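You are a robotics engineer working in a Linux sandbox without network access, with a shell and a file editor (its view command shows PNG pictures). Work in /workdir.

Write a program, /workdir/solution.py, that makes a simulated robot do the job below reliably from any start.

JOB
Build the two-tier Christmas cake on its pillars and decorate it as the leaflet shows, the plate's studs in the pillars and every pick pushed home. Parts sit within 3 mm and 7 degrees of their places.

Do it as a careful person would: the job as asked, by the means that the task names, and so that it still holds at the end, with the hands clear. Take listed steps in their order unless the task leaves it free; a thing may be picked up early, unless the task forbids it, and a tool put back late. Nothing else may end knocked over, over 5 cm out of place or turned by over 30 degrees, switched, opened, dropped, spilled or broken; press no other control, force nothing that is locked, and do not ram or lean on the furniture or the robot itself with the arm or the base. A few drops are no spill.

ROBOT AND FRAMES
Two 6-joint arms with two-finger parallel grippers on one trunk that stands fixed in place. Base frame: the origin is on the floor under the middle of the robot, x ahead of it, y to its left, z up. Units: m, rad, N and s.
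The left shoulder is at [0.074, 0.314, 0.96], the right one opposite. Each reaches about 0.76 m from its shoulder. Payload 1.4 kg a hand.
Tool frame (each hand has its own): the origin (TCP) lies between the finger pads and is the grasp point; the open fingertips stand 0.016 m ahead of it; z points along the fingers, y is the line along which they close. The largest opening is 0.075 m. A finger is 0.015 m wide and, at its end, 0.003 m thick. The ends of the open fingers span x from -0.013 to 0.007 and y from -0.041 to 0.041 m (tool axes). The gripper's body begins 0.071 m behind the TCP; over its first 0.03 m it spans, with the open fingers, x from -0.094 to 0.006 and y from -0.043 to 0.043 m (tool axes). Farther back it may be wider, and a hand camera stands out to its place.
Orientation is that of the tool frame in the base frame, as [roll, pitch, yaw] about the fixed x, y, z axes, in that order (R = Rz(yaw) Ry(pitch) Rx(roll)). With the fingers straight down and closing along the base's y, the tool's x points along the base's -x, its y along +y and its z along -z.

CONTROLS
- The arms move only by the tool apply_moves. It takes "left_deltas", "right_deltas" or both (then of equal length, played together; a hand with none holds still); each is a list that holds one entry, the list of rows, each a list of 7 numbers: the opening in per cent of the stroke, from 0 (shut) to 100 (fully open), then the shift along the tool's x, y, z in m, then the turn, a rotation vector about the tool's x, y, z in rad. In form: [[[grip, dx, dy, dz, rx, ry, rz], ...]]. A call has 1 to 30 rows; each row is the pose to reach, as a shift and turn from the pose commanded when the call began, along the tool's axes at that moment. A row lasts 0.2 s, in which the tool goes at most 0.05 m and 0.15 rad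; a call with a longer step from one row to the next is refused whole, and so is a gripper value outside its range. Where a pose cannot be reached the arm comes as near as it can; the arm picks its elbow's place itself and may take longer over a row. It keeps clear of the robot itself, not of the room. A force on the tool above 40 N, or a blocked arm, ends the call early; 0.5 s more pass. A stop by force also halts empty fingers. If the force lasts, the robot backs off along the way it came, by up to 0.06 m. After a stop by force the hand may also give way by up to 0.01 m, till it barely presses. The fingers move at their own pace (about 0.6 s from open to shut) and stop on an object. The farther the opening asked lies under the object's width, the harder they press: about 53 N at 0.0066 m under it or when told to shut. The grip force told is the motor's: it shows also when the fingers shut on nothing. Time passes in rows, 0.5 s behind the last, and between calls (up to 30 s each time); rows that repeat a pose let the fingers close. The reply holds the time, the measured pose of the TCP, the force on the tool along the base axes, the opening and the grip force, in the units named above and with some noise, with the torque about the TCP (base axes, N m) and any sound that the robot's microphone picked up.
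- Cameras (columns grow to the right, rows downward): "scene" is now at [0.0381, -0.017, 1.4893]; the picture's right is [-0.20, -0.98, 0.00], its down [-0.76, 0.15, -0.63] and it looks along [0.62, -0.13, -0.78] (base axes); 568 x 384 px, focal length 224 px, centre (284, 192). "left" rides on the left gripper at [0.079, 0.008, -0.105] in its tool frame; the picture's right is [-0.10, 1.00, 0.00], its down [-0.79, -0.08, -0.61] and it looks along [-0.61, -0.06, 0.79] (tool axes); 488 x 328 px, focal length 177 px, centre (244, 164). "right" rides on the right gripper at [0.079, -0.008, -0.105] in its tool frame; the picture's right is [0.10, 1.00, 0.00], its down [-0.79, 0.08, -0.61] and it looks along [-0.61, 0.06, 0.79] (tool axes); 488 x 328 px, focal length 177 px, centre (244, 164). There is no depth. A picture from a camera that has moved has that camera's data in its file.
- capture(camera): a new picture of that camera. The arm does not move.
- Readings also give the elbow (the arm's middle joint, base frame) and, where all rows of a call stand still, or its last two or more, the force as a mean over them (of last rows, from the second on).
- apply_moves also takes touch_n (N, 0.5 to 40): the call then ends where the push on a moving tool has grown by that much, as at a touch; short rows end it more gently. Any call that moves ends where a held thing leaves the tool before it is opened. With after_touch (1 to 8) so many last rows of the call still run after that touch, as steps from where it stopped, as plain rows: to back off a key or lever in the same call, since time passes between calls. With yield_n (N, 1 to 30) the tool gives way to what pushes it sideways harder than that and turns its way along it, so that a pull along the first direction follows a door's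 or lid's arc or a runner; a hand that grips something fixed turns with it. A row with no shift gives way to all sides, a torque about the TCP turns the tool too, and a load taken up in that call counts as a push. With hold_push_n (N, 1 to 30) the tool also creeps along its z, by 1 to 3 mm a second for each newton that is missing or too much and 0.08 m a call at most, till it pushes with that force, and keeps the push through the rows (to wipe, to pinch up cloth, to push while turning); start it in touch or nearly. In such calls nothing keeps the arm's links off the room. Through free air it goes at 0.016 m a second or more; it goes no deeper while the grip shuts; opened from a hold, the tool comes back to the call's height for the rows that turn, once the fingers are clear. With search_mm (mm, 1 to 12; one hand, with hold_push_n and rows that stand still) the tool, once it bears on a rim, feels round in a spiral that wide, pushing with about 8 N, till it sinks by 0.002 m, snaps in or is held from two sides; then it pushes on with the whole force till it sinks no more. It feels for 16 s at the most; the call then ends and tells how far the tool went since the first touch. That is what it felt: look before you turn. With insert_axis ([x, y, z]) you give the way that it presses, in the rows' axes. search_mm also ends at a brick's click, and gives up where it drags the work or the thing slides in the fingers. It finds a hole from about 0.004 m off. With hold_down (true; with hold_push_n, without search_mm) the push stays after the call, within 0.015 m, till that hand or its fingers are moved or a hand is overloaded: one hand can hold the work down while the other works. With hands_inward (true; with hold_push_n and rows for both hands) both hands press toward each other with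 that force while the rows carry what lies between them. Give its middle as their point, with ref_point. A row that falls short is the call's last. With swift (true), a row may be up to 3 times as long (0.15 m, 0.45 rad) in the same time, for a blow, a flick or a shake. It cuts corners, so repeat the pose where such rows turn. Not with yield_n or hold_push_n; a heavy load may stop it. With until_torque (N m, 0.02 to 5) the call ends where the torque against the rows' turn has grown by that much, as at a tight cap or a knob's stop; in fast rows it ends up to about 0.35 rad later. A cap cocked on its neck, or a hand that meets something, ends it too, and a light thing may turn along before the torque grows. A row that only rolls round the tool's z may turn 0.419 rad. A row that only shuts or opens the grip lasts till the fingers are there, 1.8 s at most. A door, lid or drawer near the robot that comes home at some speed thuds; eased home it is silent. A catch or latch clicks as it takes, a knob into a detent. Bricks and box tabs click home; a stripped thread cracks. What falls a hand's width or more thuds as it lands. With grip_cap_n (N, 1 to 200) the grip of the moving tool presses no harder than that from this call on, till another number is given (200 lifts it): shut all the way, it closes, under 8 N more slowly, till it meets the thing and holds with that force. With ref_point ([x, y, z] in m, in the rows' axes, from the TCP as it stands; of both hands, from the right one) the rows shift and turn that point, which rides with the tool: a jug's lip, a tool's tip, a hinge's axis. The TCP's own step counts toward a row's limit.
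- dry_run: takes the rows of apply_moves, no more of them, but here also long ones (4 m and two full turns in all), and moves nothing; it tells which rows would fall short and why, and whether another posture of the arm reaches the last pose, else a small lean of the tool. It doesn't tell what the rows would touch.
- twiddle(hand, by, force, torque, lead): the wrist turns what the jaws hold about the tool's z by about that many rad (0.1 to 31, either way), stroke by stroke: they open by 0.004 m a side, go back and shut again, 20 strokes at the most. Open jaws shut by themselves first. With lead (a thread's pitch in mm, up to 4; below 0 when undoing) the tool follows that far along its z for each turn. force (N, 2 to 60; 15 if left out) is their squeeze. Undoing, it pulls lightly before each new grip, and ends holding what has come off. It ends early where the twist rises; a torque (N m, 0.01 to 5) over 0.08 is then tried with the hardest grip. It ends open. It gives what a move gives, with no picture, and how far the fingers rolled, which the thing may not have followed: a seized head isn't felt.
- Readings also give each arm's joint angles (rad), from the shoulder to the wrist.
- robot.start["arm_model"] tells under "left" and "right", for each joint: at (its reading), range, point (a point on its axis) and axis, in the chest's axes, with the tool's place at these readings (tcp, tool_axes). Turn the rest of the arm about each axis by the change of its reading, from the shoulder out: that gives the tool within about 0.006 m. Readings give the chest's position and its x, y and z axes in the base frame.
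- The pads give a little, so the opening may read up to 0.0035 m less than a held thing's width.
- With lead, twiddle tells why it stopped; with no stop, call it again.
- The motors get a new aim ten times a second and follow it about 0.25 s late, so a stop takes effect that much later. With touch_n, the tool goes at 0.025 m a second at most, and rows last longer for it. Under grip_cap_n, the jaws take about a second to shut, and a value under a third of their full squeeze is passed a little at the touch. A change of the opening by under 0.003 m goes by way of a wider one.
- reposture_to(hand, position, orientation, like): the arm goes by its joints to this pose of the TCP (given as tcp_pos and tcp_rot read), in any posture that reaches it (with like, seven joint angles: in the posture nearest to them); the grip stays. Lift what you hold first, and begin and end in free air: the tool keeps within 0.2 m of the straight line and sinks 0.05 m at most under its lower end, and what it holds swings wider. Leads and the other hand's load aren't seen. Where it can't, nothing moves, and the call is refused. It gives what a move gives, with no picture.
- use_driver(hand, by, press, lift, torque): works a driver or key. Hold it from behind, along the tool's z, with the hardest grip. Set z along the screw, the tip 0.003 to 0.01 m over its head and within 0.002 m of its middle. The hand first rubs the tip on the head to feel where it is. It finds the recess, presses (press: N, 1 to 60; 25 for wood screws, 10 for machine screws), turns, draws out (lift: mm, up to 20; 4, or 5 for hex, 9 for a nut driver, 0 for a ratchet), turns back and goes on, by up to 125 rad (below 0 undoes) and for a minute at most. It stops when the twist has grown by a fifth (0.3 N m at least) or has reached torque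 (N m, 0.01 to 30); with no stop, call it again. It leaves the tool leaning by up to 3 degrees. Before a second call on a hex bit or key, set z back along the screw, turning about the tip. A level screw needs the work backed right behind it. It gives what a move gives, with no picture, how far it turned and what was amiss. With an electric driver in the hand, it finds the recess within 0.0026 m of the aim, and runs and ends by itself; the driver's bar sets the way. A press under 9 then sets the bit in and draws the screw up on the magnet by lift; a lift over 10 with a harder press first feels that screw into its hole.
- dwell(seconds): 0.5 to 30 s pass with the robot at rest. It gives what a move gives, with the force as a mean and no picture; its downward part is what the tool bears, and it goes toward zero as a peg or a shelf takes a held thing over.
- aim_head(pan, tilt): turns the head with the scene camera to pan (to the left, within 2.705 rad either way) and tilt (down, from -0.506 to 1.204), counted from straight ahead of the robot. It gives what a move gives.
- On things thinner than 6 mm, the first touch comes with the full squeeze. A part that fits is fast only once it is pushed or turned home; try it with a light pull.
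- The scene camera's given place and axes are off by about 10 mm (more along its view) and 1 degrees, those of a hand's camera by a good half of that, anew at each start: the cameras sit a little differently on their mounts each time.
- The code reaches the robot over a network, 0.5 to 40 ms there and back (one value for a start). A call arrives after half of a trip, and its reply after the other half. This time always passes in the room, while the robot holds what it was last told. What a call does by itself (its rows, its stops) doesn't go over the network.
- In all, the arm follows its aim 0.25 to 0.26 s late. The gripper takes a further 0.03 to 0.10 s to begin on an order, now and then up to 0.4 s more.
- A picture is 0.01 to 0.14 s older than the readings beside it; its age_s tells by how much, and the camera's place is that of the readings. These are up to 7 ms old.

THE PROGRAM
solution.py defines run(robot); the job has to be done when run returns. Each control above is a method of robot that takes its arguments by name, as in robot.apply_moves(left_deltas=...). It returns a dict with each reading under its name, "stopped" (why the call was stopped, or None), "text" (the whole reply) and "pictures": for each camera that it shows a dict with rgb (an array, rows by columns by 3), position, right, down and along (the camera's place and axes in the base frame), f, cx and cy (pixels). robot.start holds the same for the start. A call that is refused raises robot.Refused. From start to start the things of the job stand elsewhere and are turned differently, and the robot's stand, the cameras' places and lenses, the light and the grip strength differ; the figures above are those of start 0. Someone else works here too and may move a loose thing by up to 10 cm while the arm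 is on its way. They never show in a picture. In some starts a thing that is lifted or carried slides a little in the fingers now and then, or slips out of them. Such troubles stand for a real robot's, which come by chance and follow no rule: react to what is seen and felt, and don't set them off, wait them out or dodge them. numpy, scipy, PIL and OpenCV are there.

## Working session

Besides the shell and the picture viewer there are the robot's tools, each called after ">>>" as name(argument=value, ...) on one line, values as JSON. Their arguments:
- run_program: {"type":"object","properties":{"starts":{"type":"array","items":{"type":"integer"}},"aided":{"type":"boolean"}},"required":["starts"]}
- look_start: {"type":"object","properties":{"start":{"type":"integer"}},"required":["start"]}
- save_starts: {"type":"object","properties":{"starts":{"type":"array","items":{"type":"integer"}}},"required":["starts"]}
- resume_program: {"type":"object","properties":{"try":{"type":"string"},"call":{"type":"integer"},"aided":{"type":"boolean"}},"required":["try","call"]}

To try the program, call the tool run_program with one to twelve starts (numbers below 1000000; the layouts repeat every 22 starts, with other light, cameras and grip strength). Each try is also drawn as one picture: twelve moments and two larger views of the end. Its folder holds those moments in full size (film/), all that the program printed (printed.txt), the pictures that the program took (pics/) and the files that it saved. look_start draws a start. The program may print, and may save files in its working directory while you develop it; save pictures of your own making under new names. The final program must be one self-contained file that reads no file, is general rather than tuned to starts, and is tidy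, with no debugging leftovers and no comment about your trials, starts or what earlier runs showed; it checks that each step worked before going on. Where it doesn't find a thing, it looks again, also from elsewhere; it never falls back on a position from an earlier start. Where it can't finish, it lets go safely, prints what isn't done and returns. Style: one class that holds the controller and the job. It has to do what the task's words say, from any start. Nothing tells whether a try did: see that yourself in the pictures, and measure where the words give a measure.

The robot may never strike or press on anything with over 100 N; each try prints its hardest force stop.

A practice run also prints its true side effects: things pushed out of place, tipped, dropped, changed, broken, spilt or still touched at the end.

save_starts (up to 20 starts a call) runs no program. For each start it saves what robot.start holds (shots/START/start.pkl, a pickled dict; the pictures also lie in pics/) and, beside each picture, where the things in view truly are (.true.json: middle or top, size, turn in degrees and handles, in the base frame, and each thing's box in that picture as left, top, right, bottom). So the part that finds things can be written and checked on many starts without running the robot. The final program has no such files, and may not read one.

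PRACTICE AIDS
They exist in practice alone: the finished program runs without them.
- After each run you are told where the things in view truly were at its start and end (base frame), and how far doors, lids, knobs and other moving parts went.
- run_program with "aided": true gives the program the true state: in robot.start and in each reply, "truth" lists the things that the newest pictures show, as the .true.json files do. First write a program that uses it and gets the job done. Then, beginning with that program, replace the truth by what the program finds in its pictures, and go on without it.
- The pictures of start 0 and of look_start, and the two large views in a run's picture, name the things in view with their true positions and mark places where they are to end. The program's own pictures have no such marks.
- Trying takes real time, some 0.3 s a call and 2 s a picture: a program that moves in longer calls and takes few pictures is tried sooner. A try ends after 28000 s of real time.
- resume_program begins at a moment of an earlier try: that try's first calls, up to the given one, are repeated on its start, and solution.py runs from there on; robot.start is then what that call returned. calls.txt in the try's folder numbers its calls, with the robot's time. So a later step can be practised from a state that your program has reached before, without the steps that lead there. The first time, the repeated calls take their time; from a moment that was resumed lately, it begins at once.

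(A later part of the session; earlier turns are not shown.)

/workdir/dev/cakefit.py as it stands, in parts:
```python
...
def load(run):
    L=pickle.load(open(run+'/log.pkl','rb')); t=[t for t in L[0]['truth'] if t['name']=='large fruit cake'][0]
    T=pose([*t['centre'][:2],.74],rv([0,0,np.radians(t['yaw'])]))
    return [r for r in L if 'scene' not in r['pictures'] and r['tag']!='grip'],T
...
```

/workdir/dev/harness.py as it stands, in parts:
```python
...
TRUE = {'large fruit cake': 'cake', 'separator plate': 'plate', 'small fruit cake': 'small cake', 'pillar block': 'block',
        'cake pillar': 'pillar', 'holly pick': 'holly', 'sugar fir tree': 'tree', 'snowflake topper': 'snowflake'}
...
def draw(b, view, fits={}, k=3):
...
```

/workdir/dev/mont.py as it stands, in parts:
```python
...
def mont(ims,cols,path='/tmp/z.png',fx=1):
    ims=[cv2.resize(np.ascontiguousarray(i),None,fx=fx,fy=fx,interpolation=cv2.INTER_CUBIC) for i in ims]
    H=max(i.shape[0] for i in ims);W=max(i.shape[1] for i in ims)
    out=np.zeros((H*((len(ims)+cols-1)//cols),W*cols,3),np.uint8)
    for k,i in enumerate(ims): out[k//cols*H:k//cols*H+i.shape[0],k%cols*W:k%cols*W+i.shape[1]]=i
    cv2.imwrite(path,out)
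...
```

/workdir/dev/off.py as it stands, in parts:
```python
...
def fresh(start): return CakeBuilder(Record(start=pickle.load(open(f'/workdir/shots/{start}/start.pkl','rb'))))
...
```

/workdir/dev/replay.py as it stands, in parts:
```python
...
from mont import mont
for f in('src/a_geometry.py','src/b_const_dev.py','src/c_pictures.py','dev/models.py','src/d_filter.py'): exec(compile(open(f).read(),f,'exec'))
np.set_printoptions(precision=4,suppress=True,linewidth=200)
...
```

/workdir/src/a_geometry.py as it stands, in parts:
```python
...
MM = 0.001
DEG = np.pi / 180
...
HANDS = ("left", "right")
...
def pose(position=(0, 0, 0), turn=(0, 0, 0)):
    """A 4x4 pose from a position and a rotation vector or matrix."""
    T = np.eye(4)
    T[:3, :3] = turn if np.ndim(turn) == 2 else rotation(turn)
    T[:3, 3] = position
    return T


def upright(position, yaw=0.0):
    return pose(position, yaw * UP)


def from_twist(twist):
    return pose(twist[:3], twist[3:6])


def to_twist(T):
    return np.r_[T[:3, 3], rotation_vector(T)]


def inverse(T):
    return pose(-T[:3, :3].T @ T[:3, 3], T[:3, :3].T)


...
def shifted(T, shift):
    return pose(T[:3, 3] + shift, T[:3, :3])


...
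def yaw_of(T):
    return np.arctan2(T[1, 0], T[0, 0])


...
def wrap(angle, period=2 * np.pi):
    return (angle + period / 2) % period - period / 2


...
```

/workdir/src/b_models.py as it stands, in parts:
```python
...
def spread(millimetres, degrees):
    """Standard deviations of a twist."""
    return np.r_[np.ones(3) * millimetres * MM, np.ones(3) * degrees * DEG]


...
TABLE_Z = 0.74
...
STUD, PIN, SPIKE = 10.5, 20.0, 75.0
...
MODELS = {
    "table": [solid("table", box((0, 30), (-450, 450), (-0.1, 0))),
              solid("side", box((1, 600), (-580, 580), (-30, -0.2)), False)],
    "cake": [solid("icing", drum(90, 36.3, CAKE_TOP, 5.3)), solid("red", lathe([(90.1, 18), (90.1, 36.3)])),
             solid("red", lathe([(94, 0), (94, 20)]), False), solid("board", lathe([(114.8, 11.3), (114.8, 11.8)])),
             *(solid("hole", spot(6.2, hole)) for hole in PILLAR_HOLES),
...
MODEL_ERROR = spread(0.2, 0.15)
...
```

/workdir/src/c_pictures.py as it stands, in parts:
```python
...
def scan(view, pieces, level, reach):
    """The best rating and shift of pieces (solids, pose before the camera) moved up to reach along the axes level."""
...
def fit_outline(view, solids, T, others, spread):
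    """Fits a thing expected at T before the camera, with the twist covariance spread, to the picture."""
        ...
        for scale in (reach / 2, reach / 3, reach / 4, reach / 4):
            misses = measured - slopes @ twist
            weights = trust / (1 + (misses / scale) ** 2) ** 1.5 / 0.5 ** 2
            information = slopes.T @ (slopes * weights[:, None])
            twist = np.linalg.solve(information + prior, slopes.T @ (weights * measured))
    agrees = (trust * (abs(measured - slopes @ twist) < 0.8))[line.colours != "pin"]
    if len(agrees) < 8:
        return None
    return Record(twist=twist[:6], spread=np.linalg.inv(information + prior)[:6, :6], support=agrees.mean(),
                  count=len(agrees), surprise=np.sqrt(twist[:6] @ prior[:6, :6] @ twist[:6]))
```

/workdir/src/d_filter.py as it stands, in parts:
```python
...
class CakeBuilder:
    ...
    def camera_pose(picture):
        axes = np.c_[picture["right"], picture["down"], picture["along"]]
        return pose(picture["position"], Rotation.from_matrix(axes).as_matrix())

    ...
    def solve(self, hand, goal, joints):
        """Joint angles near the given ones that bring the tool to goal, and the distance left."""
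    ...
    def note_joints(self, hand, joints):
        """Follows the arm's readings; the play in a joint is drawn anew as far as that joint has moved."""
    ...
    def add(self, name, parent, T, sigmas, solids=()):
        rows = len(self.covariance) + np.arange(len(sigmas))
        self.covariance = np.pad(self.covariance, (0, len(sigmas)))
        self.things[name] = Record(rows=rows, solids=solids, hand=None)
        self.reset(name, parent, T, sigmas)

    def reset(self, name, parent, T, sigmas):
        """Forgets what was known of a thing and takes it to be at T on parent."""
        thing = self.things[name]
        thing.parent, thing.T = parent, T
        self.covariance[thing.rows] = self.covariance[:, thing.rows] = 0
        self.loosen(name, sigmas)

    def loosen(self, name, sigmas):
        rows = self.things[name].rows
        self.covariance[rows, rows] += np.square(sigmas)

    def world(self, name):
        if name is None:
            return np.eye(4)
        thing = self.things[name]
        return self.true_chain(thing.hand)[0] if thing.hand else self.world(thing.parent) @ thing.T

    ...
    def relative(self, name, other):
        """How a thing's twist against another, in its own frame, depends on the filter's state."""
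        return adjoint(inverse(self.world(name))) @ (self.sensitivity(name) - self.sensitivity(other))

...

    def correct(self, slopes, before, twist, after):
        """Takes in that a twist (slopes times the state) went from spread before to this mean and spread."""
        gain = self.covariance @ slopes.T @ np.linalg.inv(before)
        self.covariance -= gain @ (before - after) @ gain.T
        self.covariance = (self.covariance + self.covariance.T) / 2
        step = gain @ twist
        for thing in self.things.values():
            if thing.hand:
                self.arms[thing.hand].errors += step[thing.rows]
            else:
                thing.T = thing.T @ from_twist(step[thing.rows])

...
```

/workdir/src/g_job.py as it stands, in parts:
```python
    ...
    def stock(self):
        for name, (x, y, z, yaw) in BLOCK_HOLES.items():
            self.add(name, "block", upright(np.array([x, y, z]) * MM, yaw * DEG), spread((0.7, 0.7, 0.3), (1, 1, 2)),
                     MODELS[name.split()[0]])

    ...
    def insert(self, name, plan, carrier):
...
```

```bash
cd /workdir && cat src/e_motion.py src/g_job.py
```

```text
    # ------------------------------------------------------------ moving

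    def joints_for(self, hand, goal):
        """Motor angles that put the hand truly at goal, or None where that is out of easy reach."""
        arm = self.arms[hand]
        flange = goal @ inverse(self.things[hand].T)
        outward = place(flange, (0, 0, -0.19)) - arm.points[0]
        if length(outward) > 0.62:
            return None
        near = np.array([-np.arctan2(outward[1], outward[0]), 0.6, 1.5, 0.2, np.pi / 2, 0])
        joints, miss = self.solve(hand, flange, near)
        motors = joints - self.joint_error(hand)
        points = self.chain(hand, motors)[1]
        stretch = length(points[3] - points[1]) / (length(points[2] - points[1]) + length(points[3] - points[2]))
        inside = np.minimum(motors - arm.limits[:, 0], arm.limits[:, 1] - motors).min()
        return motors if miss < 1e-4 and stretch < 0.985 and inside > 0.05 else None

    def hand_at(self, hand, motors):
        return self.chain(hand, motors + self.joint_error(hand))[0] @ self.things[hand].T

    def play(self, tracks, **options):
        """Commands each hand's list of poses as rows; False if the robot stopped on the way."""
        rows, before = [], [self.arms[hand].command for hand in tracks]
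        for poses in zip(*tracks.values()):
            steps = np.array([to_twist(inverse(A) @ B) for A, B in zip(before, poses)])
            count = int(max(length(steps[:, :3]).max() / 0.048, length(steps[:, 3:]).max() / 0.14)) + 1
            rows += [[A @ from_twist(step * (k + 1) / count) for A, step in zip(before, steps)] for k in range(count)]
            before = poses
        for first in range(0, len(rows), 30):
            deltas = {}
            for hand, poses in zip(tracks, zip(*rows[first:first + 30])):
                arm = self.arms[hand]
                deltas[hand + "_deltas"] = [[[arm.grip, *to_twist(inverse(arm.command) @ T).tolist()] for T in poses]]
                arm.command = poses[-1]
            self.take_reading(self.robot.apply_moves(**deltas, **options))
            if self.reading["stopped"]:
                for hand in tracks:
                    self.arms[hand].command = self.chain(hand, self.arms[hand].joints)[0]
                return False
        return True

    def commands(self, hand, path):
        """Poses that lead the soft joints along path, against their sag, their friction and the hand's push."""
        arm, poses = self.arms[hand], []
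        old_lead = self.solve(hand, arm.command, arm.joints)[0] - arm.joints
        shares = np.r_[eased(6), np.ones(len(path))]
        for joints, step, share in zip(path, np.diff([arm.joints, *path], axis=0), shares):
            T, points, axes = self.chain(hand, joints)
            arm.sense = np.clip(arm.sense + step / 0.001, -1, 1)
            lead = arm.bias + arm.sense * JOINT_FRICTION + np.cross(axes, T[:3, 3] - points) @ arm.push / JOINT_STIFFNESS
            poses.append(self.chain(hand, joints + share * lead + (1 - share) * old_lead)[0])
        return poses + poses[-1:] * 3

    def follow(self, paths, learn=0.7):
        """Takes the motors along their paths and learns a share of what they fall short by."""
        if not self.play({hand: self.commands(hand, path) for hand, path in paths.items()}):
            raise Trouble(f"the robot was stopped: {self.reading['stopped']}")
        for hand, path in paths.items():
            arm = self.arms[hand]
            arm.bias = np.clip(arm.bias + learn * (path[-1] - arm.joints), -MOST_BIAS, MOST_BIAS)

    def track(self, hand, poses):
        """Motor angles that take the hand truly through poses."""
        path, near = [], self.arms[hand].joints
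        for T in poses:
            near, miss = self.solve(hand, T @ inverse(self.things[hand].T), near)
            if miss > 3 * MM:
                raise Trouble(f"the {hand} hand cannot reach that far")
            path.append(near - self.joint_error(hand))
        return path

    def slide(self, hand, goal, step=0.015, learn=0.7):
        """Moves straight to goal; returns how far the hand stays from it."""
        self.follow({hand: self.track(hand, between(self.world(hand), goal, step))}, learn)
        return goal[:3, 3] - self.world(hand)[:3, 3]

    def set_grip(self, hand, opening, force=None):
        """Opens or shuts the fingers to a width in m."""
        arm = self.arms[hand]
        arm.grip = float(np.clip(opening / 0.075 * 100, 0, 100))
        self.play({hand: [arm.command] * (8 if force else 2)}, **({"grip_cap_n": force} if force else {}))

    # ------------------------------------------------------------ keeping clear

    def gap(self, points, skip, most=0.04):
        for name, thing in self.things.items():
            if thing.solids and name not in skip:
                most = distance_to(thing.solids, place(inverse(self.world(name)), points), most)
        return most

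    def room(self, hand, T, opening=None, skip=()):
        """The free room round a hand and its load if the hand were at T."""
        arm = self.arms[hand]
        points = hand_skin(round((opening or arm.opening) / MM))
        if arm.load:
            points = np.vstack([points, place(self.things[arm.load].T, skin(self.things[arm.load].solids))])
        return self.gap(place(T, points), (hand, arm.load, *skip))

    def raised(self, hand, T, height):
        """Motor angles for the hand above T, drawn toward the shoulder as far as that needs."""
        inward = (self.arms[hand].points[0] - T[:3, 3]) * [1, 1, 0]
        for pull in np.arange(0, 0.2, 0.02):
            joints = self.joints_for(hand, shifted(T, max(height - T[2, 3], 0) * UP + pull * inward / length(inward)))
            if joints is not None:
                return joints
        return None

    def way(self, hand, corners):
        path = []
        for first, second in zip(corners, corners[1:]):
            span = length((self.hand_at(hand, second) - self.hand_at(hand, first))[:3, 3])
            span = max(span, 0.3 * abs(second - first).max())
            if span > MM or second is corners[-1]:
                path += [first + share * (second - first) for share in eased(6 + int(span / 0.028))]
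        return path

    def travel(self, hand, goal):
        """Goes to goal on the lowest way that keeps clear of everything."""
        start, end, here = self.arms[hand].joints, self.joints_for(hand, goal), self.world(hand)
        if end is None:
            raise Trouble(f"the {hand} hand cannot reach that far")
        ends = [(T[:3, 3], self.room(hand, T) - 3 * MM) for T in (here, goal)]
        best = Record(path=None, lack=0.015)
        for height in (None, 0.9, 0.94, 0.98, 1.02, 1.06, 1.1, 1.15):
            via = [self.raised(hand, T, height) for T in (here, goal)] if height else []
            if any(joints is None for joints in via):
                continue
            path, lack = self.way(hand, [start, *via, end]), 0
            for T in (self.hand_at(hand, joints) for joints in path):
                wanted = min(0.03, *(room + 0.2 * length(T[:3, 3] - point) for point, room in ends))
                lack = max(lack, wanted - self.room(hand, T))
                if lack > best.lack:
                    break
            if lack < best.lack:
                best = Record(path=path, lack=lack)
            if lack <= 0:
                break
        if best.path is None:
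            raise Trouble(f"there is no clear way for the {hand} hand")
        self.follow({hand: best.path})

    def outward(self, hand, point):
        """The bearing of a point from the arm's base."""
        x, y, _ = point - self.arms[hand].points[0]
        return np.arctan2(y, x)

    def park(self, hand):
        side = 1 if hand == "left" else -1
        self.travel(hand, pose((0.3, 0.52 * side, 1.04), hand_axes(0.7 * side, 25 * DEG)))

    def watch(self, hand, point, busy):
        """Brings a hand's camera to look across at point, clear of the other hand's poses listed in busy."""
        side = 1 if hand == "left" else -1
        mount = self.things[hand + " camera"].T[:3, 3]
        for distance, tilt, swing in product((0.22, 0.26, 0.3, 0.36), (30, 38, 46, 54), (40, 25, 10)):
            bearing = self.outward(hand, point) - side * swing * DEG
            axes = hand_axes(bearing + side * 30 * DEG, tilt * DEG)
            T = pose(point + distance * polar(-1, bearing, np.tan((72 - tilt) * DEG)) * np.cos((72 - tilt) * DEG) - axes @ mount, axes)
            if self.joints_for(hand, T) is not None and self.room(hand, T, skip=HANDS) > 0.03:
                points = place(T, hand_skin(round(self.arms[hand].opening / MM)))
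                if all(distance_to(hand_solids(60), place(inverse(B), points), 0.05) > 0.04 for B in busy):
                    return self.travel(hand, T)
        return self.park(hand)

    # ------------------------------------------------------------ the job

    def stock(self):
        for name, (x, y, z, yaw) in BLOCK_HOLES.items():
            self.add(name, "block", upright(np.array([x, y, z]) * MM, yaw * DEG), spread((0.7, 0.7, 0.3), (1, 1, 2)),
                     MODELS[name.split()[0]])

    def plan(self, name, target):
        """The best hand, grasp (in the part's frame) and final pose for taking a part to target."""
        kind, source = KINDS[name.split()[0]], self.world(name)
        options = []
        for hand, tilt, turn in product(HANDS, np.arange(15, 71, 5) * DEG, np.arange(0, 360, kind.grip_period) * DEG):
            axes = hand_axes(turn + kind.grip_yaw * DEG, tilt)
            grasp = pose(kind.height * MM * UP - axes @ np.array(kind.pad) * MM, axes)
            askew = abs(wrap(yaw_of(source) + turn + kind.grip_yaw * DEG - self.outward(hand, source[:3, 3])))
            for spin in np.arange(0, 360, kind.period) * DEG if askew < 65 * DEG else ():
                final = target @ upright((0, 0, 0), spin)
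                across = abs(wrap(yaw_of(final) + turn + kind.grip_yaw * DEG - self.outward(hand, target[:3, 3])))
                if across < 65 * DEG:
                    options.append(Record(hand=hand, grasp=grasp, final=final, tilt=tilt,
                                          cost=tilt + 0.7 * (askew ** 2 + across ** 2)))
        best, known = None, {}

        def room(hand, T, rise):
            key = hand, T.round(4).tobytes()
            if key not in known:
                reached = all(self.joints_for(hand, shifted(T, z * UP)) is not None for z in (0, rise))
                known[key] = self.room(hand, T, kind.opening * MM, (name, *HANDS)) if reached else -1
            return known[key]

        for option in sorted(options, key=lambda option: option.cost):
            if best and option.cost > best.cost:
                break
            least = room(option.hand, source @ option.grasp, (kind.draw + 15) * MM)
            if least > MM:
                least = min(least, room(option.hand, option.final @ option.grasp, (kind.pin + 15) * MM))
                option.cost += 60 * max(0.012 - least, 0)
                option.least = least
                if least > MM and (best is None or option.cost < best.cost):
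                    best = option
        if best is None:
            raise Trouble(f"no hand can take the {name} to its place")
        return best

    def pick(self, name, plan):
        hand, kind = plan.hand, KINDS[name.split()[0]]
        self.set_grip(hand, kind.opening * MM)
        self.travel(hand, shifted(self.world(name) @ plan.grasp @ pose((0, 0, -0.035)), 0.02 * UP))
        for back in (0.03, 0.012, 0.0):
            self.look(hand)
            self.settle(hand, shifted(self.world(name) @ plan.grasp @ pose((0, 0, -0.7 * back)), 0.5 * back * UP))
        self.look(hand)
        print('at grasp', to_twist(inverse(self.world(name) @ plan.grasp) @ self.world(hand)) * [1e3, 1e3, 1e3, 57, 57, 57], self.truth_of(name))
        self.set_grip(hand, 0, kind.force)
        print('opening', self.arms[hand].opening, self.reading[hand + '_finger_force'])
        self.attach(name, hand)
        self.arms[hand].load = name
        self.loosen(name, spread(1.0, 2.0))
        self.look(hand)
        print('lag', self.slide(hand, shifted(self.world(hand), (kind.draw + 15) * MM * UP), 0.005) * 1e3, self.arms[hand].opening)
        self.loosen(name, spread(1.0, 2.0))
        self.look(hand)
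        print('in hand', to_twist(plan.grasp @ self.things[name].T) * [1e3, 1e3, 1e3, 57, 57, 57], self.truth_of(name))

    def insert(self, name, plan, carrier):
        hand, kind = plan.hand, KINDS[name.split()[0]]
        other = HANDS[hand == "left"]
        seat = inverse(self.world(carrier)) @ plan.final

        def goal(height):
            return self.world(carrier) @ seat @ pose(height * MM * UP) @ inverse(self.things[name].T)

        def miss():
            T = inverse(self.world(carrier) @ seat) @ self.world(name)
            print('   tip', place(T, -kind.pin * MM * UP) * 1e3, 'seat', T[:3, 3] * 1e3, 'lean', rotation_vector(T) / DEG, self.reading[hand + '_force'], self.truth_of(name))
            return place(T, -kind.pin * MM * UP)

        self.watch(other, place(plan.final, 0.02 * UP), [goal(0), goal(kind.pin + 15)])
        self.travel(hand, goal(kind.pin + 15))
        for height in (8, 4, 3, 3, 3, 3):
            self.look(hand, other)
            tip = miss()
            if length(tip[:2]) < 0.7 * MM and tip[2] < 5 * MM:
                break
            self.settle(hand, goal(kind.pin + height), 0.6 * MM)
        for height in (kind.pin - 6, kind.pin / 2, 3, -4):
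            print('lag', self.slide(hand, goal(height), 0.004) * 1e3)
            self.loosen(name, spread(0.3, 0.5))
            self.look(hand, other)
            miss()
        self.slide(hand, self.world(hand))
        self.attach(name, carrier)
        self.arms[hand].load = None
        self.set_grip(hand, kind.opening * MM)
        self.settle(hand, shifted(self.world(hand) @ pose((0, 0, -0.025)), 0.025 * UP), 3 * MM)
        self.loosen(name, spread(1.0, 2.0))
        self.look(hand, other)
        miss()
```

```bash
cd /workdir && cat dev/harness.py dev/off.py dev/show.py dev/build.py; cat /tmp/t1.py; cat /tmp/t2.py
```

```text
import os, pickle, time
np.set_printoptions(precision=1, suppress=True, linewidth=200, formatter={'float': lambda x: '%.1f' % x})
TRUE = {'large fruit cake': 'cake', 'separator plate': 'plate', 'small fruit cake': 'small cake', 'pillar block': 'block',
        'cake pillar': 'pillar', 'holly pick': 'holly', 'sugar fir tree': 'tree', 'snowflake topper': 'snowflake'}


class Spy:
    def __init__(s, robot): s.r = robot; s.start = robot.start; s.Refused = robot.Refused; s.calls = 0; s.truth = robot.start.get('truth'); s.log = []
    def __getattr__(s, n):
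        def call(**k):
            s.calls += 1
            r = getattr(s.r, n)(**k)
            if 'truth' in r: s.truth = r['truth']
            if r.get('stopped'): print('   [call %d stopped: %s]' % (s.calls, r['stopped']))
            t = r.get('text', '')
            for w in ('sound', 'click', 'thud', 'hear'):
                if w in t:
                    print('   [call %d text: %s]' % (s.calls, [l for l in t.splitlines() if w in l])); break
            s.log.append((n, k, r))
            return r
        return call


def draw(b, view, fits={}, k=3):
    im = cv2.resize((255 * (view.image / 255) ** .8)[..., ::-1].astype('u1'), None, fx=k, fy=k, interpolation=cv2.INTER_CUBIC)
    C = inverse(b.world(view.camera))
    for name, t in b.things.items():
        if not t.solids: continue
        others = [(x.solids, C @ b.world(o)) for o, x in b.things.items() if o != name and x.solids]
        l = outline(view, t.solids, C @ b.world(name), others)
        for u in pixels(view, place(C @ b.world(name), l.points)): cv2.circle(im, tuple(((u + .5) * k).astype(int)), 1, (255, 0, 0), -1)
    return im[::-1, ::-1] if view.camera != 'scene camera' else im


class Dev(CakeBuilder):
    verbose = True
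    def __init__(s, robot):
        s.shots = 0; s.notes = ''; s.states = []
        super().__init__(Spy(robot))
    def make_view(s, camera, picture):
        s.view = super().make_view(camera, picture); return s.view
    def fit(s, view, name):
        r = super().fit(view, name)
        if r is not None: s.notes += ' %s:%d/%.2f/%.1f' % (name.replace(' ', ''), r.count, r.support, r.surprise)
        return r
    def observe(s, view, name):
        r = super().observe(view, name)
        if r is False: s.notes += '!'
        return r
    def look(s, *cameras):
        found = {}
        for c in cameras:
            s.notes = ''
            state = pickle.dumps(({n: (t.parent, t.T, t.rows) for n, t in s.things.items()}, s.covariance, s.arms))
            for n, v in super().look(c).items(): found[n] = found.get(n, False) or v
            s.states.append((state, c, s.robot.log[-1][2]['pictures'][c], s.robot.truth))
            if s.verbose: print('  #%d c%d %s%s' % (s.shots, s.robot.calls, c, s.notes))
            cv2.imwrite('o%03d.jpg' % s.shots, draw(s, s.view)); s.shots += 1
        return found
    def truth_of(s, name):
        T = s.world(name); c = [t for t in s.robot.truth or [] if name.startswith(TRUE.get(t['name'], '?'))]
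        if not c: return None
        t = min(c, key=lambda t: length(np.array(t['centre']) - T[:3, 3]))
        P = np.vstack([x.points for x in s.things[name].solids]); mid = (P.max(0) + P.min(0)) / 2
        return 'true %s tilt %s yaw %s | est %s lean %.1f yaw %.0f' % (t['centre'], t['tilt'], t['yaw'], ' '.join('%.4f' % v for v in place(T, mid)), lean_of(T) / DEG, yaw_of(T) / DEG)
    def cheat(s):
        for h in HANDS: s.park(h)
        s.robot.capture(camera='scene')
        tr = {TRUE[t['name']]: t for t in s.robot.truth if t['name'] in TRUE}
        for k in ('cake', 'block', 'plate', 'small cake'):
            t = tr[k]
            s.add(k, None, upright([*t['centre'][:2], TABLE_Z + (k == 'plate') * STUD * MM], t['yaw'] * DEG), spread((1, 1, .2), (.05, .05, 1)), MODELS[k])
        s.add('table', None, upright((.36, 0, TABLE_Z)), spread((30, 0, .1), (.01, .01, 1)), MODELS['table'])
        s.stock()
    def felt(s, h):
        a = s.arms[h]; return (s.solve(h, a.command, a.joints)[0] - a.joints) * 1e3
    def save(s): pickle.dump(s.states, open('states.pkl', 'wb'))
import sys,pickle,json,glob,time,os; sys.path.insert(0,'/workdir/dev')
from mont import mont
for f in sorted(glob.glob('/workdir/src/[a-y]_*.py'))[:3]: exec(compile(open(f).read(),f,'exec'))
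exec(compile(''.join(open(f).read() for f in sorted(glob.glob('/workdir/src/[a-y]_*.py'))[3:]),'cls','exec'))
exec(open('/workdir/dev/harness.py').read())
def fresh(start): return CakeBuilder(Record(start=pickle.load(open(f'/workdir/shots/{start}/start.pkl','rb'))))
def truths(start): return json.load(open(f'/workdir/shots/{start}/pics/000_scene.true.json'))['things']
def restore(run,i,start=None):
    S=pickle.load(open(f'/workdir/runs/{run}/states.pkl','rb')) if isinstance(run,str) else run
    state,c,pic,truth=S[i]; things,cov,arms=pickle.loads(state); b=fresh(0); b.arms=arms; b.covariance=cov
    for n,(p,T,rows) in things.items():
        k=n if n in MODELS else n.split()[0]
        b.things[n]=Record(parent=p,T=T,rows=rows,hand=n[:-4] if n.endswith(' arm') else None,solids=hand_solids(round(arms[n].opening/MM,1)) if n in HANDS else MODELS.get(k,()))
    return b,b.make_view(c,pic),truth
def relook(S,i,names=None):
    b,v,t=restore(S,i); s=''; cam=v.camera[:-7]
    for n in names or [h for h in HANDS if h==cam]+[n for n,x in b.things.items() if x.solids and n not in HANDS]:
        f=b.fit(v,n)
        if f is None: continue
        ok=b.observe(v,n); s+=' %s:%d/%.2f/%.1f%s'%(n.replace(' ',''),f.count,f.support,f.surprise,'' if ok else '!')
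    return b,v,'#%d %s'%(i,cam)+s
"""show.py run 'idx list' cols half [raw]: crops about the hand's TCP"""
exec(open('/workdir/dev/off.py').read())
run=sys.argv[1]; S=pickle.load(open(f'/workdir/runs/{run}/states.pkl','rb')); ims=[]; half=int(sys.argv[4]); mode=sys.argv[5] if len(sys.argv)>5 else 'o'
name=sys.argv[6] if len(sys.argv)>6 else None
for i in eval(sys.argv[2]):
    b,v,t=restore(S,i)
    o=cv2.imread(f'/workdir/runs/{run}/o{i:03d}.jpg'); raw=cv2.resize((255*(v.image/255)**.8)[...,::-1].astype('u1'),None,fx=3,fy=3,interpolation=cv2.INTER_CUBIC)
    u=np.array([244,164.]) if v.camera!='scene camera' else np.array([284,192.])
    if name: u=pixels(v,(inverse(b.world(v.camera))@b.world(name))[:3,3])
    if v.camera!='scene camera': raw=raw[::-1,::-1]; u=np.array([488,328])-u
    for m in mode:
        im=o if m=='o' else raw
        if half: 
            im=cv2.getRectSubPix(np.ascontiguousarray(im),(half*6,half*6),tuple(map(float,u*3))); im=cv2.resize(im,(380,380),interpolation=cv2.INTER_CUBIC)
        else: im=cv2.resize(im,None,fx=.45,fy=.45,interpolation=cv2.INTER_AREA)
        im=np.ascontiguousarray(im); cv2.putText(im,str(i),(5,20),0,.7,(0,255,255),2); ims.append(im)
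mont(ims,int(sys.argv[3]))
import sys,glob
parts=sorted(glob.glob('/workdir/src/[a-z]_*.py'))
s=''.join(open(p).read() for p in parts if not (len(sys.argv)>1 and p.endswith('z_run.py')))
for p in sys.argv[1:]: s+='\n\n'+open(p).read()
open('/workdir/solution.py','w').write(s)
def run(robot):
    b = Dev(robot)
    try:
        b.cheat()
        for name, hole in (('tree', CENTRE_HOLE), ('holly 1', HOLLY_HOLES[2])):
            t0 = time.time(); plan = b.plan(name, b.world('cake') @ pose(hole * MM))
            print(name, plan.hand, plan.tilt / DEG, plan.least, time.time() - t0)
            b.pick(name, plan); b.insert(name, plan, 'cake')
    finally:
        b.save()
def run(robot):
    b = Dev(robot); b.verbose = False
    n = 'small cake'
    def tru():
        for c in ('right', 'left', 'scene'):
            b.robot.capture(camera=c); t = [t for t in b.robot.truth if t['name'] == 'small fruit cake']
            if t: return np.array(t[0]['centre']), t[0]['tilt']
    def sync():
        b.reset(n, None, pose([*tru()[0][:2], TABLE_Z]), spread((1, 1, .3), (.2, .2, .1)))
    try:
        b.cheat()
        goal = np.array([.42, -.2, TABLE_Z])
        c = b.world(n)[:3, 3]; d = c - goal; yaw = np.arctan2(d[1], d[0])
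        def hook(c, out, up, tilt):
            axes = hand_axes(yaw, tilt * DEG)
            return pose(c + polar(.0415 + out, yaw, .059 + up) - axes @ [.007, 0, -.012], axes)
        b.set_grip('right', .05)
        b.travel('right', hook(c, .008, .04, 42)); sync(); b.look('right')
        c = b.world(n)[:3, 3]; d = c - goal; yaw = np.arctan2(d[1], d[0]); b.slide('right', hook(c, .008, .04, 45))
        c = b.world(n)[:3, 3]
        b.slide('right', hook(c, .008, 0, 42)); b.look('right')
        for share, tilt in ((.3, 33), (.6, 20), (1, 10)):
            p = c + share * (goal - c); b.arms['right'].push = polar(-2, yaw)
            print('lag', b.slide('right', hook(p, 0, 0, tilt), .015) * 1e3, b.reading['right_force'], b.felt('right'), p * 1e3, tru()[0] * 1e3, tru()[1])
        b.arms['right'].push = np.zeros(3); b.arms['right'].bias[3] = 0
        b.slide('right', hook(goal, .012, 0, 10)); b.slide('right', hook(goal, .012, .05, 10))
        sync(); b.look('right')
        def both(C, gap, force, weight=0, learn=.7):
            tr = {}
            for h, side in zip(HANDS, (1, -1)):
                b.arms[h].push = C[:3, :3] @ [0, -side * force, weight / 2]
                tr[h] = (b.world(h), C @ shifted(grasp[h], [0, side * gap, 0]))
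            steps = {h: max(length((A - B)[:3, 3]), .3 * length(rotation_vector(inverse(A) @ B))) + 1e-6 for h, (A, B) in tr.items()}
            count = int(max(steps.values()) / .015) + .5
            b.follow({h: b.track(h, between(*tr[h], steps[h] / count)) for h in HANDS}, learn * np.array([1, 1, 1, force == 0, force == 0, force == 0]))
            t = tru(); print('---', b.reading['time'], C[:3, 3] * 1e3, gap, force, t[0] * 1e3, t[1])
            for h in HANDS: print('   ', h, (tr[h][1] - b.world(h))[:3, 3] * 1e3, b.reading[h + '_force'], b.felt(h))
        for mode in ('back', 'cradle'):
            for h in HANDS: b.set_grip(h, 0.002 if mode == 'back' else .066)
            C = upright(b.world(n)[:3, 3], -22 * DEG); grasp = {}
            for h, side in zip(HANDS, (1, -1)):
                if mode == 'back':
                    axes = rotation([0, -52 * DEG, 0]) @ hand_axes(0, 0) @ rotation([side * 11 * DEG, 0, 0])
                    if axes[1, 2] * side > 0: axes = rotation([0, -52 * DEG, 0]) @ hand_axes(0, 0) @ rotation([-side * 11 * DEG, 0, 0])
                    grasp[h] = pose([0, side * .045, .034] - axes @ [0, -side * .0062, 0], axes)
                else:
                    axes = hand_axes(-side * 65 * DEG, 55 * DEG)
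                    grasp[h] = pose(polar(-.036, -side * 65 * DEG, .036) - axes @ [-.004, 0, .016], axes)
                print(h, axes[:, 2] * 10, b.joints_for(h, C @ grasp[h]))
            for h, side in (('right', -1), ('left', 1)):
                b.travel(h, C @ shifted(grasp[h], [0, side * .02, .08])); b.look(h)
            C = upright(b.world(n)[:3, 3], -22 * DEG)
            both(C, .018, 0); both(C, .01, 0); both(C, 0, 6, learn=0)
            both(shifted(C, .025 * UP), 0, 6, 3)
            for i in range(4):
                r = robot.dwell(seconds=2); t = tru(); print('dwell', r['time'], t[0] * 1e3, t[1], r['left_force'], r['right_force'])
            b.robot.capture(camera='left')
            both(shifted(C, .012 * UP), 0, 6, 0, 0); both(shifted(C, .012 * UP), .02, 0, 0, 0); both(shifted(C, .09 * UP), .03, 0); sync()
    finally:
        b.save()
```

View /workdir/start0/pics/000_scene.png

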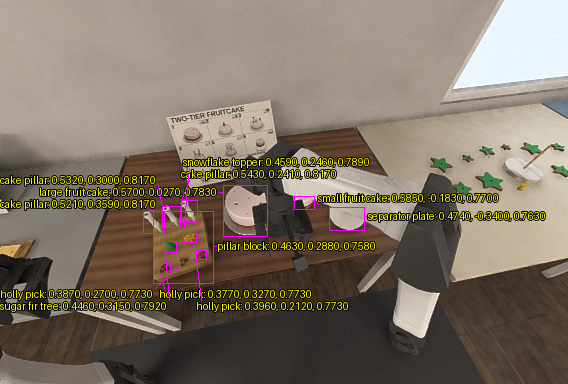

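```bash
cd /workdir && ls runs/020_start0 runs/020_start0/* | head -50; cat shots/0/pics/000_scene.true.json | head -150; cat dev/mont.py
```

```text
runs/020_start0/calls.txt
runs/020_start0/film.png
runs/020_start0/o000.jpg
runs/020_start0/o001.jpg
runs/020_start0/o002.jpg
runs/020_start0/printed.txt
runs/020_start0/solution.py
runs/020_start0/states.pkl

runs/020_start0:
calls.txt
film
film.png
o000.jpg
o001.jpg
o002.jpg
pics
printed.txt
solution.py
states.pkl

runs/020_start0/film:
00_0s.png
01_0s.png
02_9s.png
03_9s.png
04_9s.png
05_9s.png
06_10s.png
07_10s.png
08_10s.png
09_10s.png
10_11s.png
11_11s.png

runs/020_start0/pics:
000_left.json
000_left.png
000_right.json
000_right.png
000_scene.json
000_scene.png
005_scene.json
005_scene.png
006_left.json
006_left.png
007_right.json
007_right.png
{"time_s": 0.0, "things": [{"name": "large fruit cake", "centre": [0.57, 0.027, 0.783], "size": [0.23, 0.23, 0.087], "yaw": -101.0, "tilt": 0, "foot_top_z": [0.74, 0.827], "box": [223, 185, 267, 236]}, {"name": "cake pillar", "centre": [0.521, 0.359, 0.817], "size": [0.022, 0.022, 0.144], "yaw": -79.0, "tilt": 0, "foot_top_z": [0.745, 0.889], "box": [143, 211, 164, 233]}, {"name": "holly pick", "centre": [0.377, 0.327, 0.773], "size": [0.033, 0.032, 0.034], "yaw": -79.0, "tilt": 0, "foot_top_z": [0.756, 0.79], "box": [159, 263, 170, 273]}, {"name": "cake pillar", "centre": [0.532, 0.3, 0.817], "size": [0.022, 0.022, 0.144], "yaw": -79.0, "tilt": 0, "foot_top_z": [0.745, 0.889], "box": [162, 206, 180, 227]}, {"name": "holly pick", "centre": [0.387, 0.27, 0.773], "size": [0.033, 0.032, 0.034], "yaw": -39.0, "tilt": 0, "foot_top_z": [0.756, 0.79], "box": [179, 257, 189, 267]}, {"name": "cake pillar", "centre": [0.543, 0.241, 0.817], "size": [0.022, 0.022, 0.144], "yaw": -79.0, "tilt":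 0, "foot_top_z": [0.745, 0.889], "box": [181, 200, 197, 222]}, {"name": "holly pick", "centre": [0.396, 0.212, 0.773], "size": [0.033, 0.032, 0.034], "yaw": 1.0, "tilt": 0, "foot_top_z": [0.756, 0.79], "box": [196, 250, 206, 259]}, {"name": "sugar fir tree", "centre": [0.446, 0.315, 0.792], "size": [0.032, 0.032, 0.072], "yaw": -79.0, "tilt": 0, "foot_top_z": [0.756, 0.828], "box": [165, 241, 176, 252]}, {"name": "separator plate", "centre": [0.474, -0.34, 0.763], "size": [0.136, 0.136, 0.047], "yaw": -71.0, "tilt": 0, "foot_top_z": [0.74, 0.787], "box": [329, 207, 364, 230]}, {"name": "small fruit cake", "centre": [0.585, -0.183, 0.77], "size": [0.1, 0.1, 0.06], "yaw": -85.0, "tilt": 0, "foot_top_z": [0.74, 0.8], "box": [294, 196, 314, 209]}, {"name": "snowflake topper", "centre": [0.459, 0.246, 0.789], "size": [0.036, 0.012, 0.067], "yaw": -79.0, "tilt": 0, "foot_top_z": [0.756, 0.823], "box": [183, 233, 196, 242]}, {"name": "pillar block", "centre": [0.463, 0.288, 0.758], "size": [0.18, 0.21, 0.036], "yaw": -79.0, "tilt": 0, "foot_top_z": [0.74, 0.776], "box": [153, 211, 213, 283]}]}import pickle,cv2,numpy as np,sys
def mont(ims,cols,path='/tmp/z.png',fx=1):
    ims=[cv2.resize(np.ascontiguousarray(i),None,fx=fx,fy=fx,interpolation=cv2.INTER_CUBIC) for i in ims]
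    H=max(i.shape[0] for i in ims);W=max(i.shape[1] for i in ims)
    out=np.zeros((H*((len(ims)+cols-1)//cols),W*cols,3),np.uint8)
    for k,i in enumerate(ims): out[k//cols*H:k//cols*H+i.shape[0],k%cols*W:k%cols*W+i.shape[1]]=i
    cv2.imwrite(path,out)
if __name__=='__main__':
    L=pickle.load(open(sys.argv[1]+'/log.pkl','rb'))
    idx=eval(sys.argv[2]); cols=int(sys.argv[3]); fx=float(sys.argv[4])
    ims=[]
    for i in idx:
        c,p=list(L[i]['pictures'].items())[0]
        ims.append(p['rgb'][::-1,::-1,::-1] if c!='scene' else p['rgb'][...,::-1])
    mont(ims,cols,sys.argv[5] if len(sys.argv)>5 else '/tmp/z.png',fx)
```

```bash
cd /workdir && python3 -c "
import cv2,glob,sys
sys.path.insert(0,'dev')
from mont import mont
ims=[]
for s in (0,1,2,3,4,6,8,13,14,17,19):
    im=cv2.imread(f'runs/020_start{s}/pics/005_scene.png')[120:320,130:450]
    im=cv2.resize(im,None,fx=1.6,fy=1.6,interpolation=cv2.INTER_CUBIC); cv2.putText(im,str(s),(5,20),0,.7,(0,255,255),2)
    ims.append(im)
mont(ims,3)
"
```

```text
(no output)
```

View /tmp/z.png

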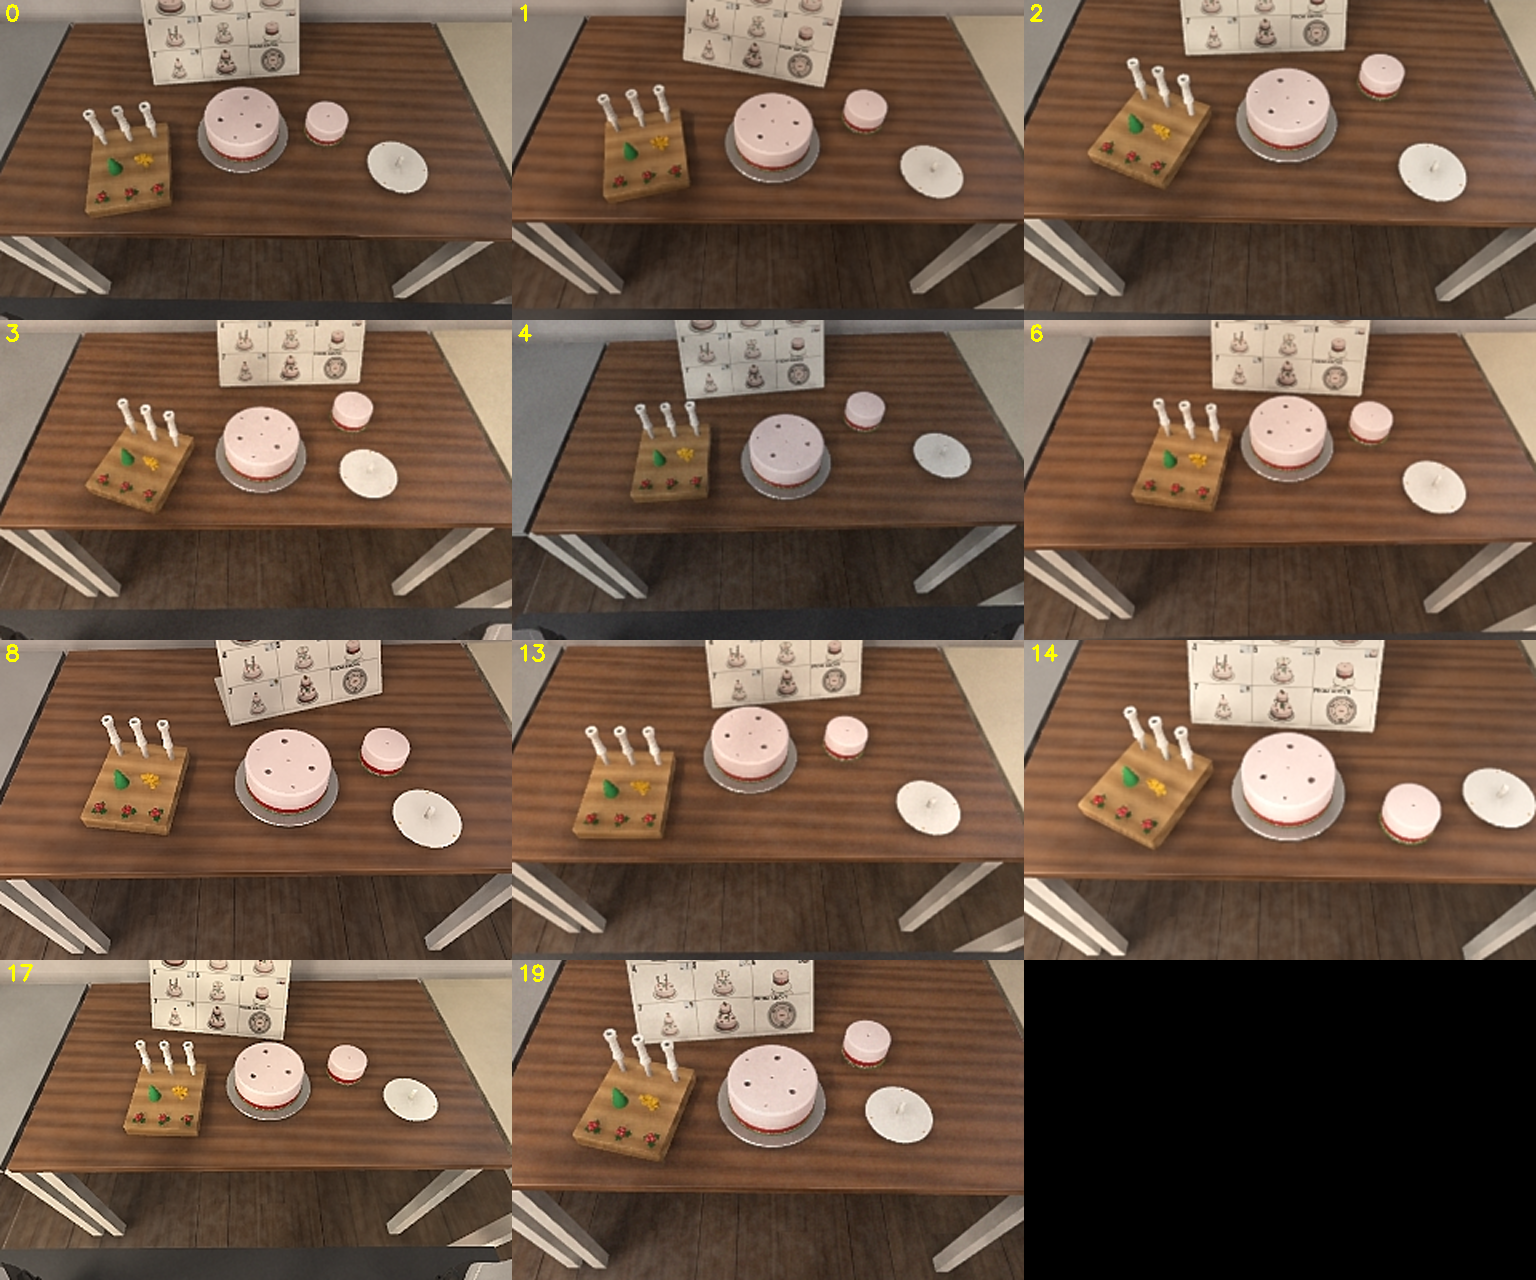

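```bash
cd /workdir && python3 - <<'EOF'
import re
p='src/c_pictures.py'; s=open(p).read()
old=s[s.index('    return Record(twist=twist[:6], spread=np.linalg.inv(information'):]
new='''    after = np.linalg.inv(np.linalg.inv(information + prior)[:6, :6])
    return Record(information=after - prior[:6, :6], pull=after @ twist[:6], twist=twist[:6], support=agrees.mean(),
                  count=len(agrees), surprise=np.sqrt(twist[:6] @ prior[:6, :6] @ twist[:6]))
'''
s=s.replace(old,new); open(p,'w').write(s)

p='src/d_filter.py'; s=open(p).read()
old=s[s.index('    def correct(self'):]
new='''    def doubt(self, name, other):
        """The covariance of a thing's twist against another."""
        slopes = self.relative(name, other)
        return slopes @ self.covariance @ slopes.T + np.diag(MODEL_ERROR ** 2)

    def correct(self, name, other, information, pull):
        """Takes in a measurement of a thing's twist against another, given in information form."""
        before = self.doubt(name, other)
        after = np.linalg.inv(np.linalg.inv(before) + information)
        gain = self.covariance @ self.relative(name, other).T @ np.linalg.inv(before)
        self.covariance -= gain @ (before - after) @ gain.T
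        self.covariance = (self.covariance + self.covariance.T) / 2
        step = gain @ after @ pull
        for thing in self.things.values():
            if thing.hand:
                self.arms[thing.hand].errors += step[thing.rows]
            else:
                thing.T = thing.T @ from_twist(step[thing.rows])

    def constrain(self, name, other, T, sigmas):
        """Takes in that a thing lies at T on another."""
        twist = to_twist(inverse(self.world(name)) @ self.world(other) @ T)
        self.correct(name, other, np.diag(sigmas ** -2.0), twist / sigmas ** 2)

    def family(self, name):
        """A thing and all that it carries."""
        return [name] + [kin for other, thing in self.things.items() if thing.parent == name for kin in self.family(other)]

    # ------------------------------------------------------------ seeing

    def picture(self, camera):
        return self.make_view(camera, self.robot.capture(camera=camera)["pictures"][camera])

    def make_view(self, camera, picture):
        T = self.camera_pose(picture)
        if camera == "scene":
            self.things["head"].T = T
        else:
            arm = self.arms[camera]
            self.note_joints(camera, self.solve(camera, T @ inverse(arm.mount), arm.joints)[0])
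        return Record(camera=camera + " camera", image=picture["rgb"].astype("f4"), focal=picture["f"],
                      centre=np.array([picture["cx"], picture["cy"]]) - 0.5)

    def fit(self, view, name):
        """Fits a thing's outline about its expected pose; None if it should not show in this view."""
        to_camera = inverse(self.world(view.camera))
        others = [(thing.solids, to_camera @ self.world(other)) for other, thing in self.things.items()
                  if other != name and thing.solids]
        return fit_outline(view, self.things[name].solids, to_camera @ self.world(name), others,
                           self.doubt(name, view.camera))

    def observe(self, view, name, support):
        """True if the thing was found and taken in, False if it is missing, None if it cannot be told."""
        result = self.fit(view, name)
        if result is None:
            return None
        if result.support < support or result.surprise > 7:
            return False
        self.correct(name, view.camera, result.information, result.pull)
        return True

    def search(self, view, name, guesses, reach):
        """Looks for a standing thing within reach of the guessed poses and takes it in if it is there."""
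        to_camera, kin = inverse(self.world(view.camera)), self.family(name)
        pieces = [(self.things[other].solids, inverse(self.world(name)) @ self.world(other)) for other in kin]

        def best(pieces, guesses, reach):
            scans = [scan(view, [(solids, to_camera @ T @ own) for solids, own in pieces], to_camera[:3, :2], reach)
                     for T in guesses]
            rating, shift, T = max(((*result, T) for result, T in zip(scans, guesses)), key=lambda row: row[0])
            return rating, shifted(T, [*shift, 0])

        rating, T = best(pieces, guesses, reach)
        saved = self.covariance.copy(), self.things[name].T
        self.reset(name, None, T, spread((6, 6, 0.2), (0.05, 0.05, 5)))
        result = self.fit(view, name)
        marks = [body for body in self.things[name].solids if body.colour in ("hole", "dot")]
        if result and len(marks) > 1:
            centred = T @ from_twist(result.twist)
            turns = np.arange(-60, 60, 3) * DEG
            ratings = [best([(marks, np.eye(4))] + pieces[1:], [centred @ upright((0, 0, 0), turn)], 1.5 * MM)[0]
                       for turn in turns]
            self.notes += ' yawrate %.2f/%.2f' % (max(ratings), np.median(ratings))
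            self.reset(name, None, T @ upright((0, 0, 0), turns[np.argmax(ratings)]), spread((6, 6, 0.2), (0.05, 0.05, 3)))
            result = self.fit(view, name)
        self.notes += ' rate %.2f' % rating
        if result is None or result.support < 0.6:
            self.covariance, self.things[name].T = saved
            return False
        self.loosen(name, spread((50, 50, 0), (0, 0, 10)))
        self.correct(name, view.camera, result.information, result.pull)
        return True

    def look(self, *cameras):
        """Takes a picture with each camera and fits all things to it, the clear ones first; tells which were found."""
        found = {}
        for camera in cameras:
            view = self.picture(camera)
            names = [hand for hand in HANDS if hand == camera and self.arms[hand].opening > 0.01]
            names += [name for name, thing in self.things.items() if thing.solids and name not in HANDS]
            for support in (0.7, 0.5):
                seen = {name: self.observe(view, name, support) for name in names}
                names = [name for name in names if seen[name] is False]
                found.update({name: True for name in seen if seen[name]})
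            found.update({name: False for name in names if name not in found})
        return found
'''
s=s.replace(old,new); open(p,'w').write(s)
EOF
cat > /tmp/s1.py <<'EOF'
exec(open('/workdir/dev/off.py').read())
ims=[]
for st in (0,1,2,3,4,6,8,13,14,17,19):
    S=pickle.load(open(f'/workdir/runs/020_start{st}/states.pkl','rb'))
    b=fresh(st); b.__class__=Dev; b.notes=''
    v=b.make_view('scene',S[0][2]); tr={TRUE[t['name']]:t for t in S[0][3] if t['name'] in TRUE}
    for name in ('cake','block','small cake','plate'):
        t0=time.time(); z=TABLE_Z+(name=='plate')*STUD*MM
        b.add(name,None,pose((2,0,z)),np.zeros(6),MODELS[name])
        if name=='block': b.stock()
        guesses=[upright((x,y,z),yaw*DEG) for x in (.47,.69) for y in np.arange(-.44,.45,.22) for yaw in (range(0,360,15) if name=='block' else (0,))]
        b.notes=''; ok=b.search(v,name,guesses,.115); T=b.world(name)
        print(st,name,ok,(T[:2,3]-tr[name]['centre'][:2])*1e3,'%.1f'%wrap(yaw_of(T)/DEG-tr[name]['yaw'],360 if name=='block' else 120),b.notes,'%.1fs'%(time.time()-t0))
    ims.append(draw(b,v)[360:960,390:1350])
mont(ims,3,fx=.55)
EOF
python3 /tmp/s1.py
```

```text
0 cake True [-5.0 -13.3] -17.7  cake:82/0.95/3.7 yawrate 0.89/0.14 cake:82/0.69/1.2 rate 0.61 0.2s
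0 block True [-6.4 -12.5] -1.6  block:71/0.86/1.4 rate 0.46 6.5s
0 small cake False [1415.0 183.0] -35.0  smallcake:41/0.47/1.5 rate 0.85 0.0s
0 plate True [-13.3 -7.8] -1.0  plate:68/0.68/0.8 yawrate 0.07/0.00 plate:68/0.69/0.8 rate 0.69 0.1s
1 cake True [-3.4 9.9] 0.5  cake:106/0.72/1.0 yawrate 0.90/0.14 cake:107/0.98/1.3 rate 0.58 0.2s
1 block True [-10.5 3.7] 0.1  block:71/0.85/1.1 rate 0.59 6.7s
1 small cake True [-7.4 7.0] -25.4  smallcake:8/1.00/0.1 rate 0.85 0.0s
1 plate True [-6.9 8.0] -53.3  plate:70/0.68/1.2 yawrate 0.05/0.00 plate:70/0.68/1.2 rate 0.68 0.1s
2 cake True [2.0 -6.2] -0.6  cake:146/0.75/0.8 yawrate 0.94/0.14 cake:145/0.98/1.0 rate 0.57 0.2sTraceback (most recent call last):
  File "/tmp/s1.py", line 13, in <module>
    print(st,name,ok,(T[:2,3]-tr[name]['centre'][:2])*1e3,'%.1f'%wrap(yaw_of(T)/DEG-tr[name]['yaw'],360 if name=='block' else 120),b.notes,'%.1fs'%(time.time()-t0))
                              ~~^^^^^^
KeyError: 'block'
```

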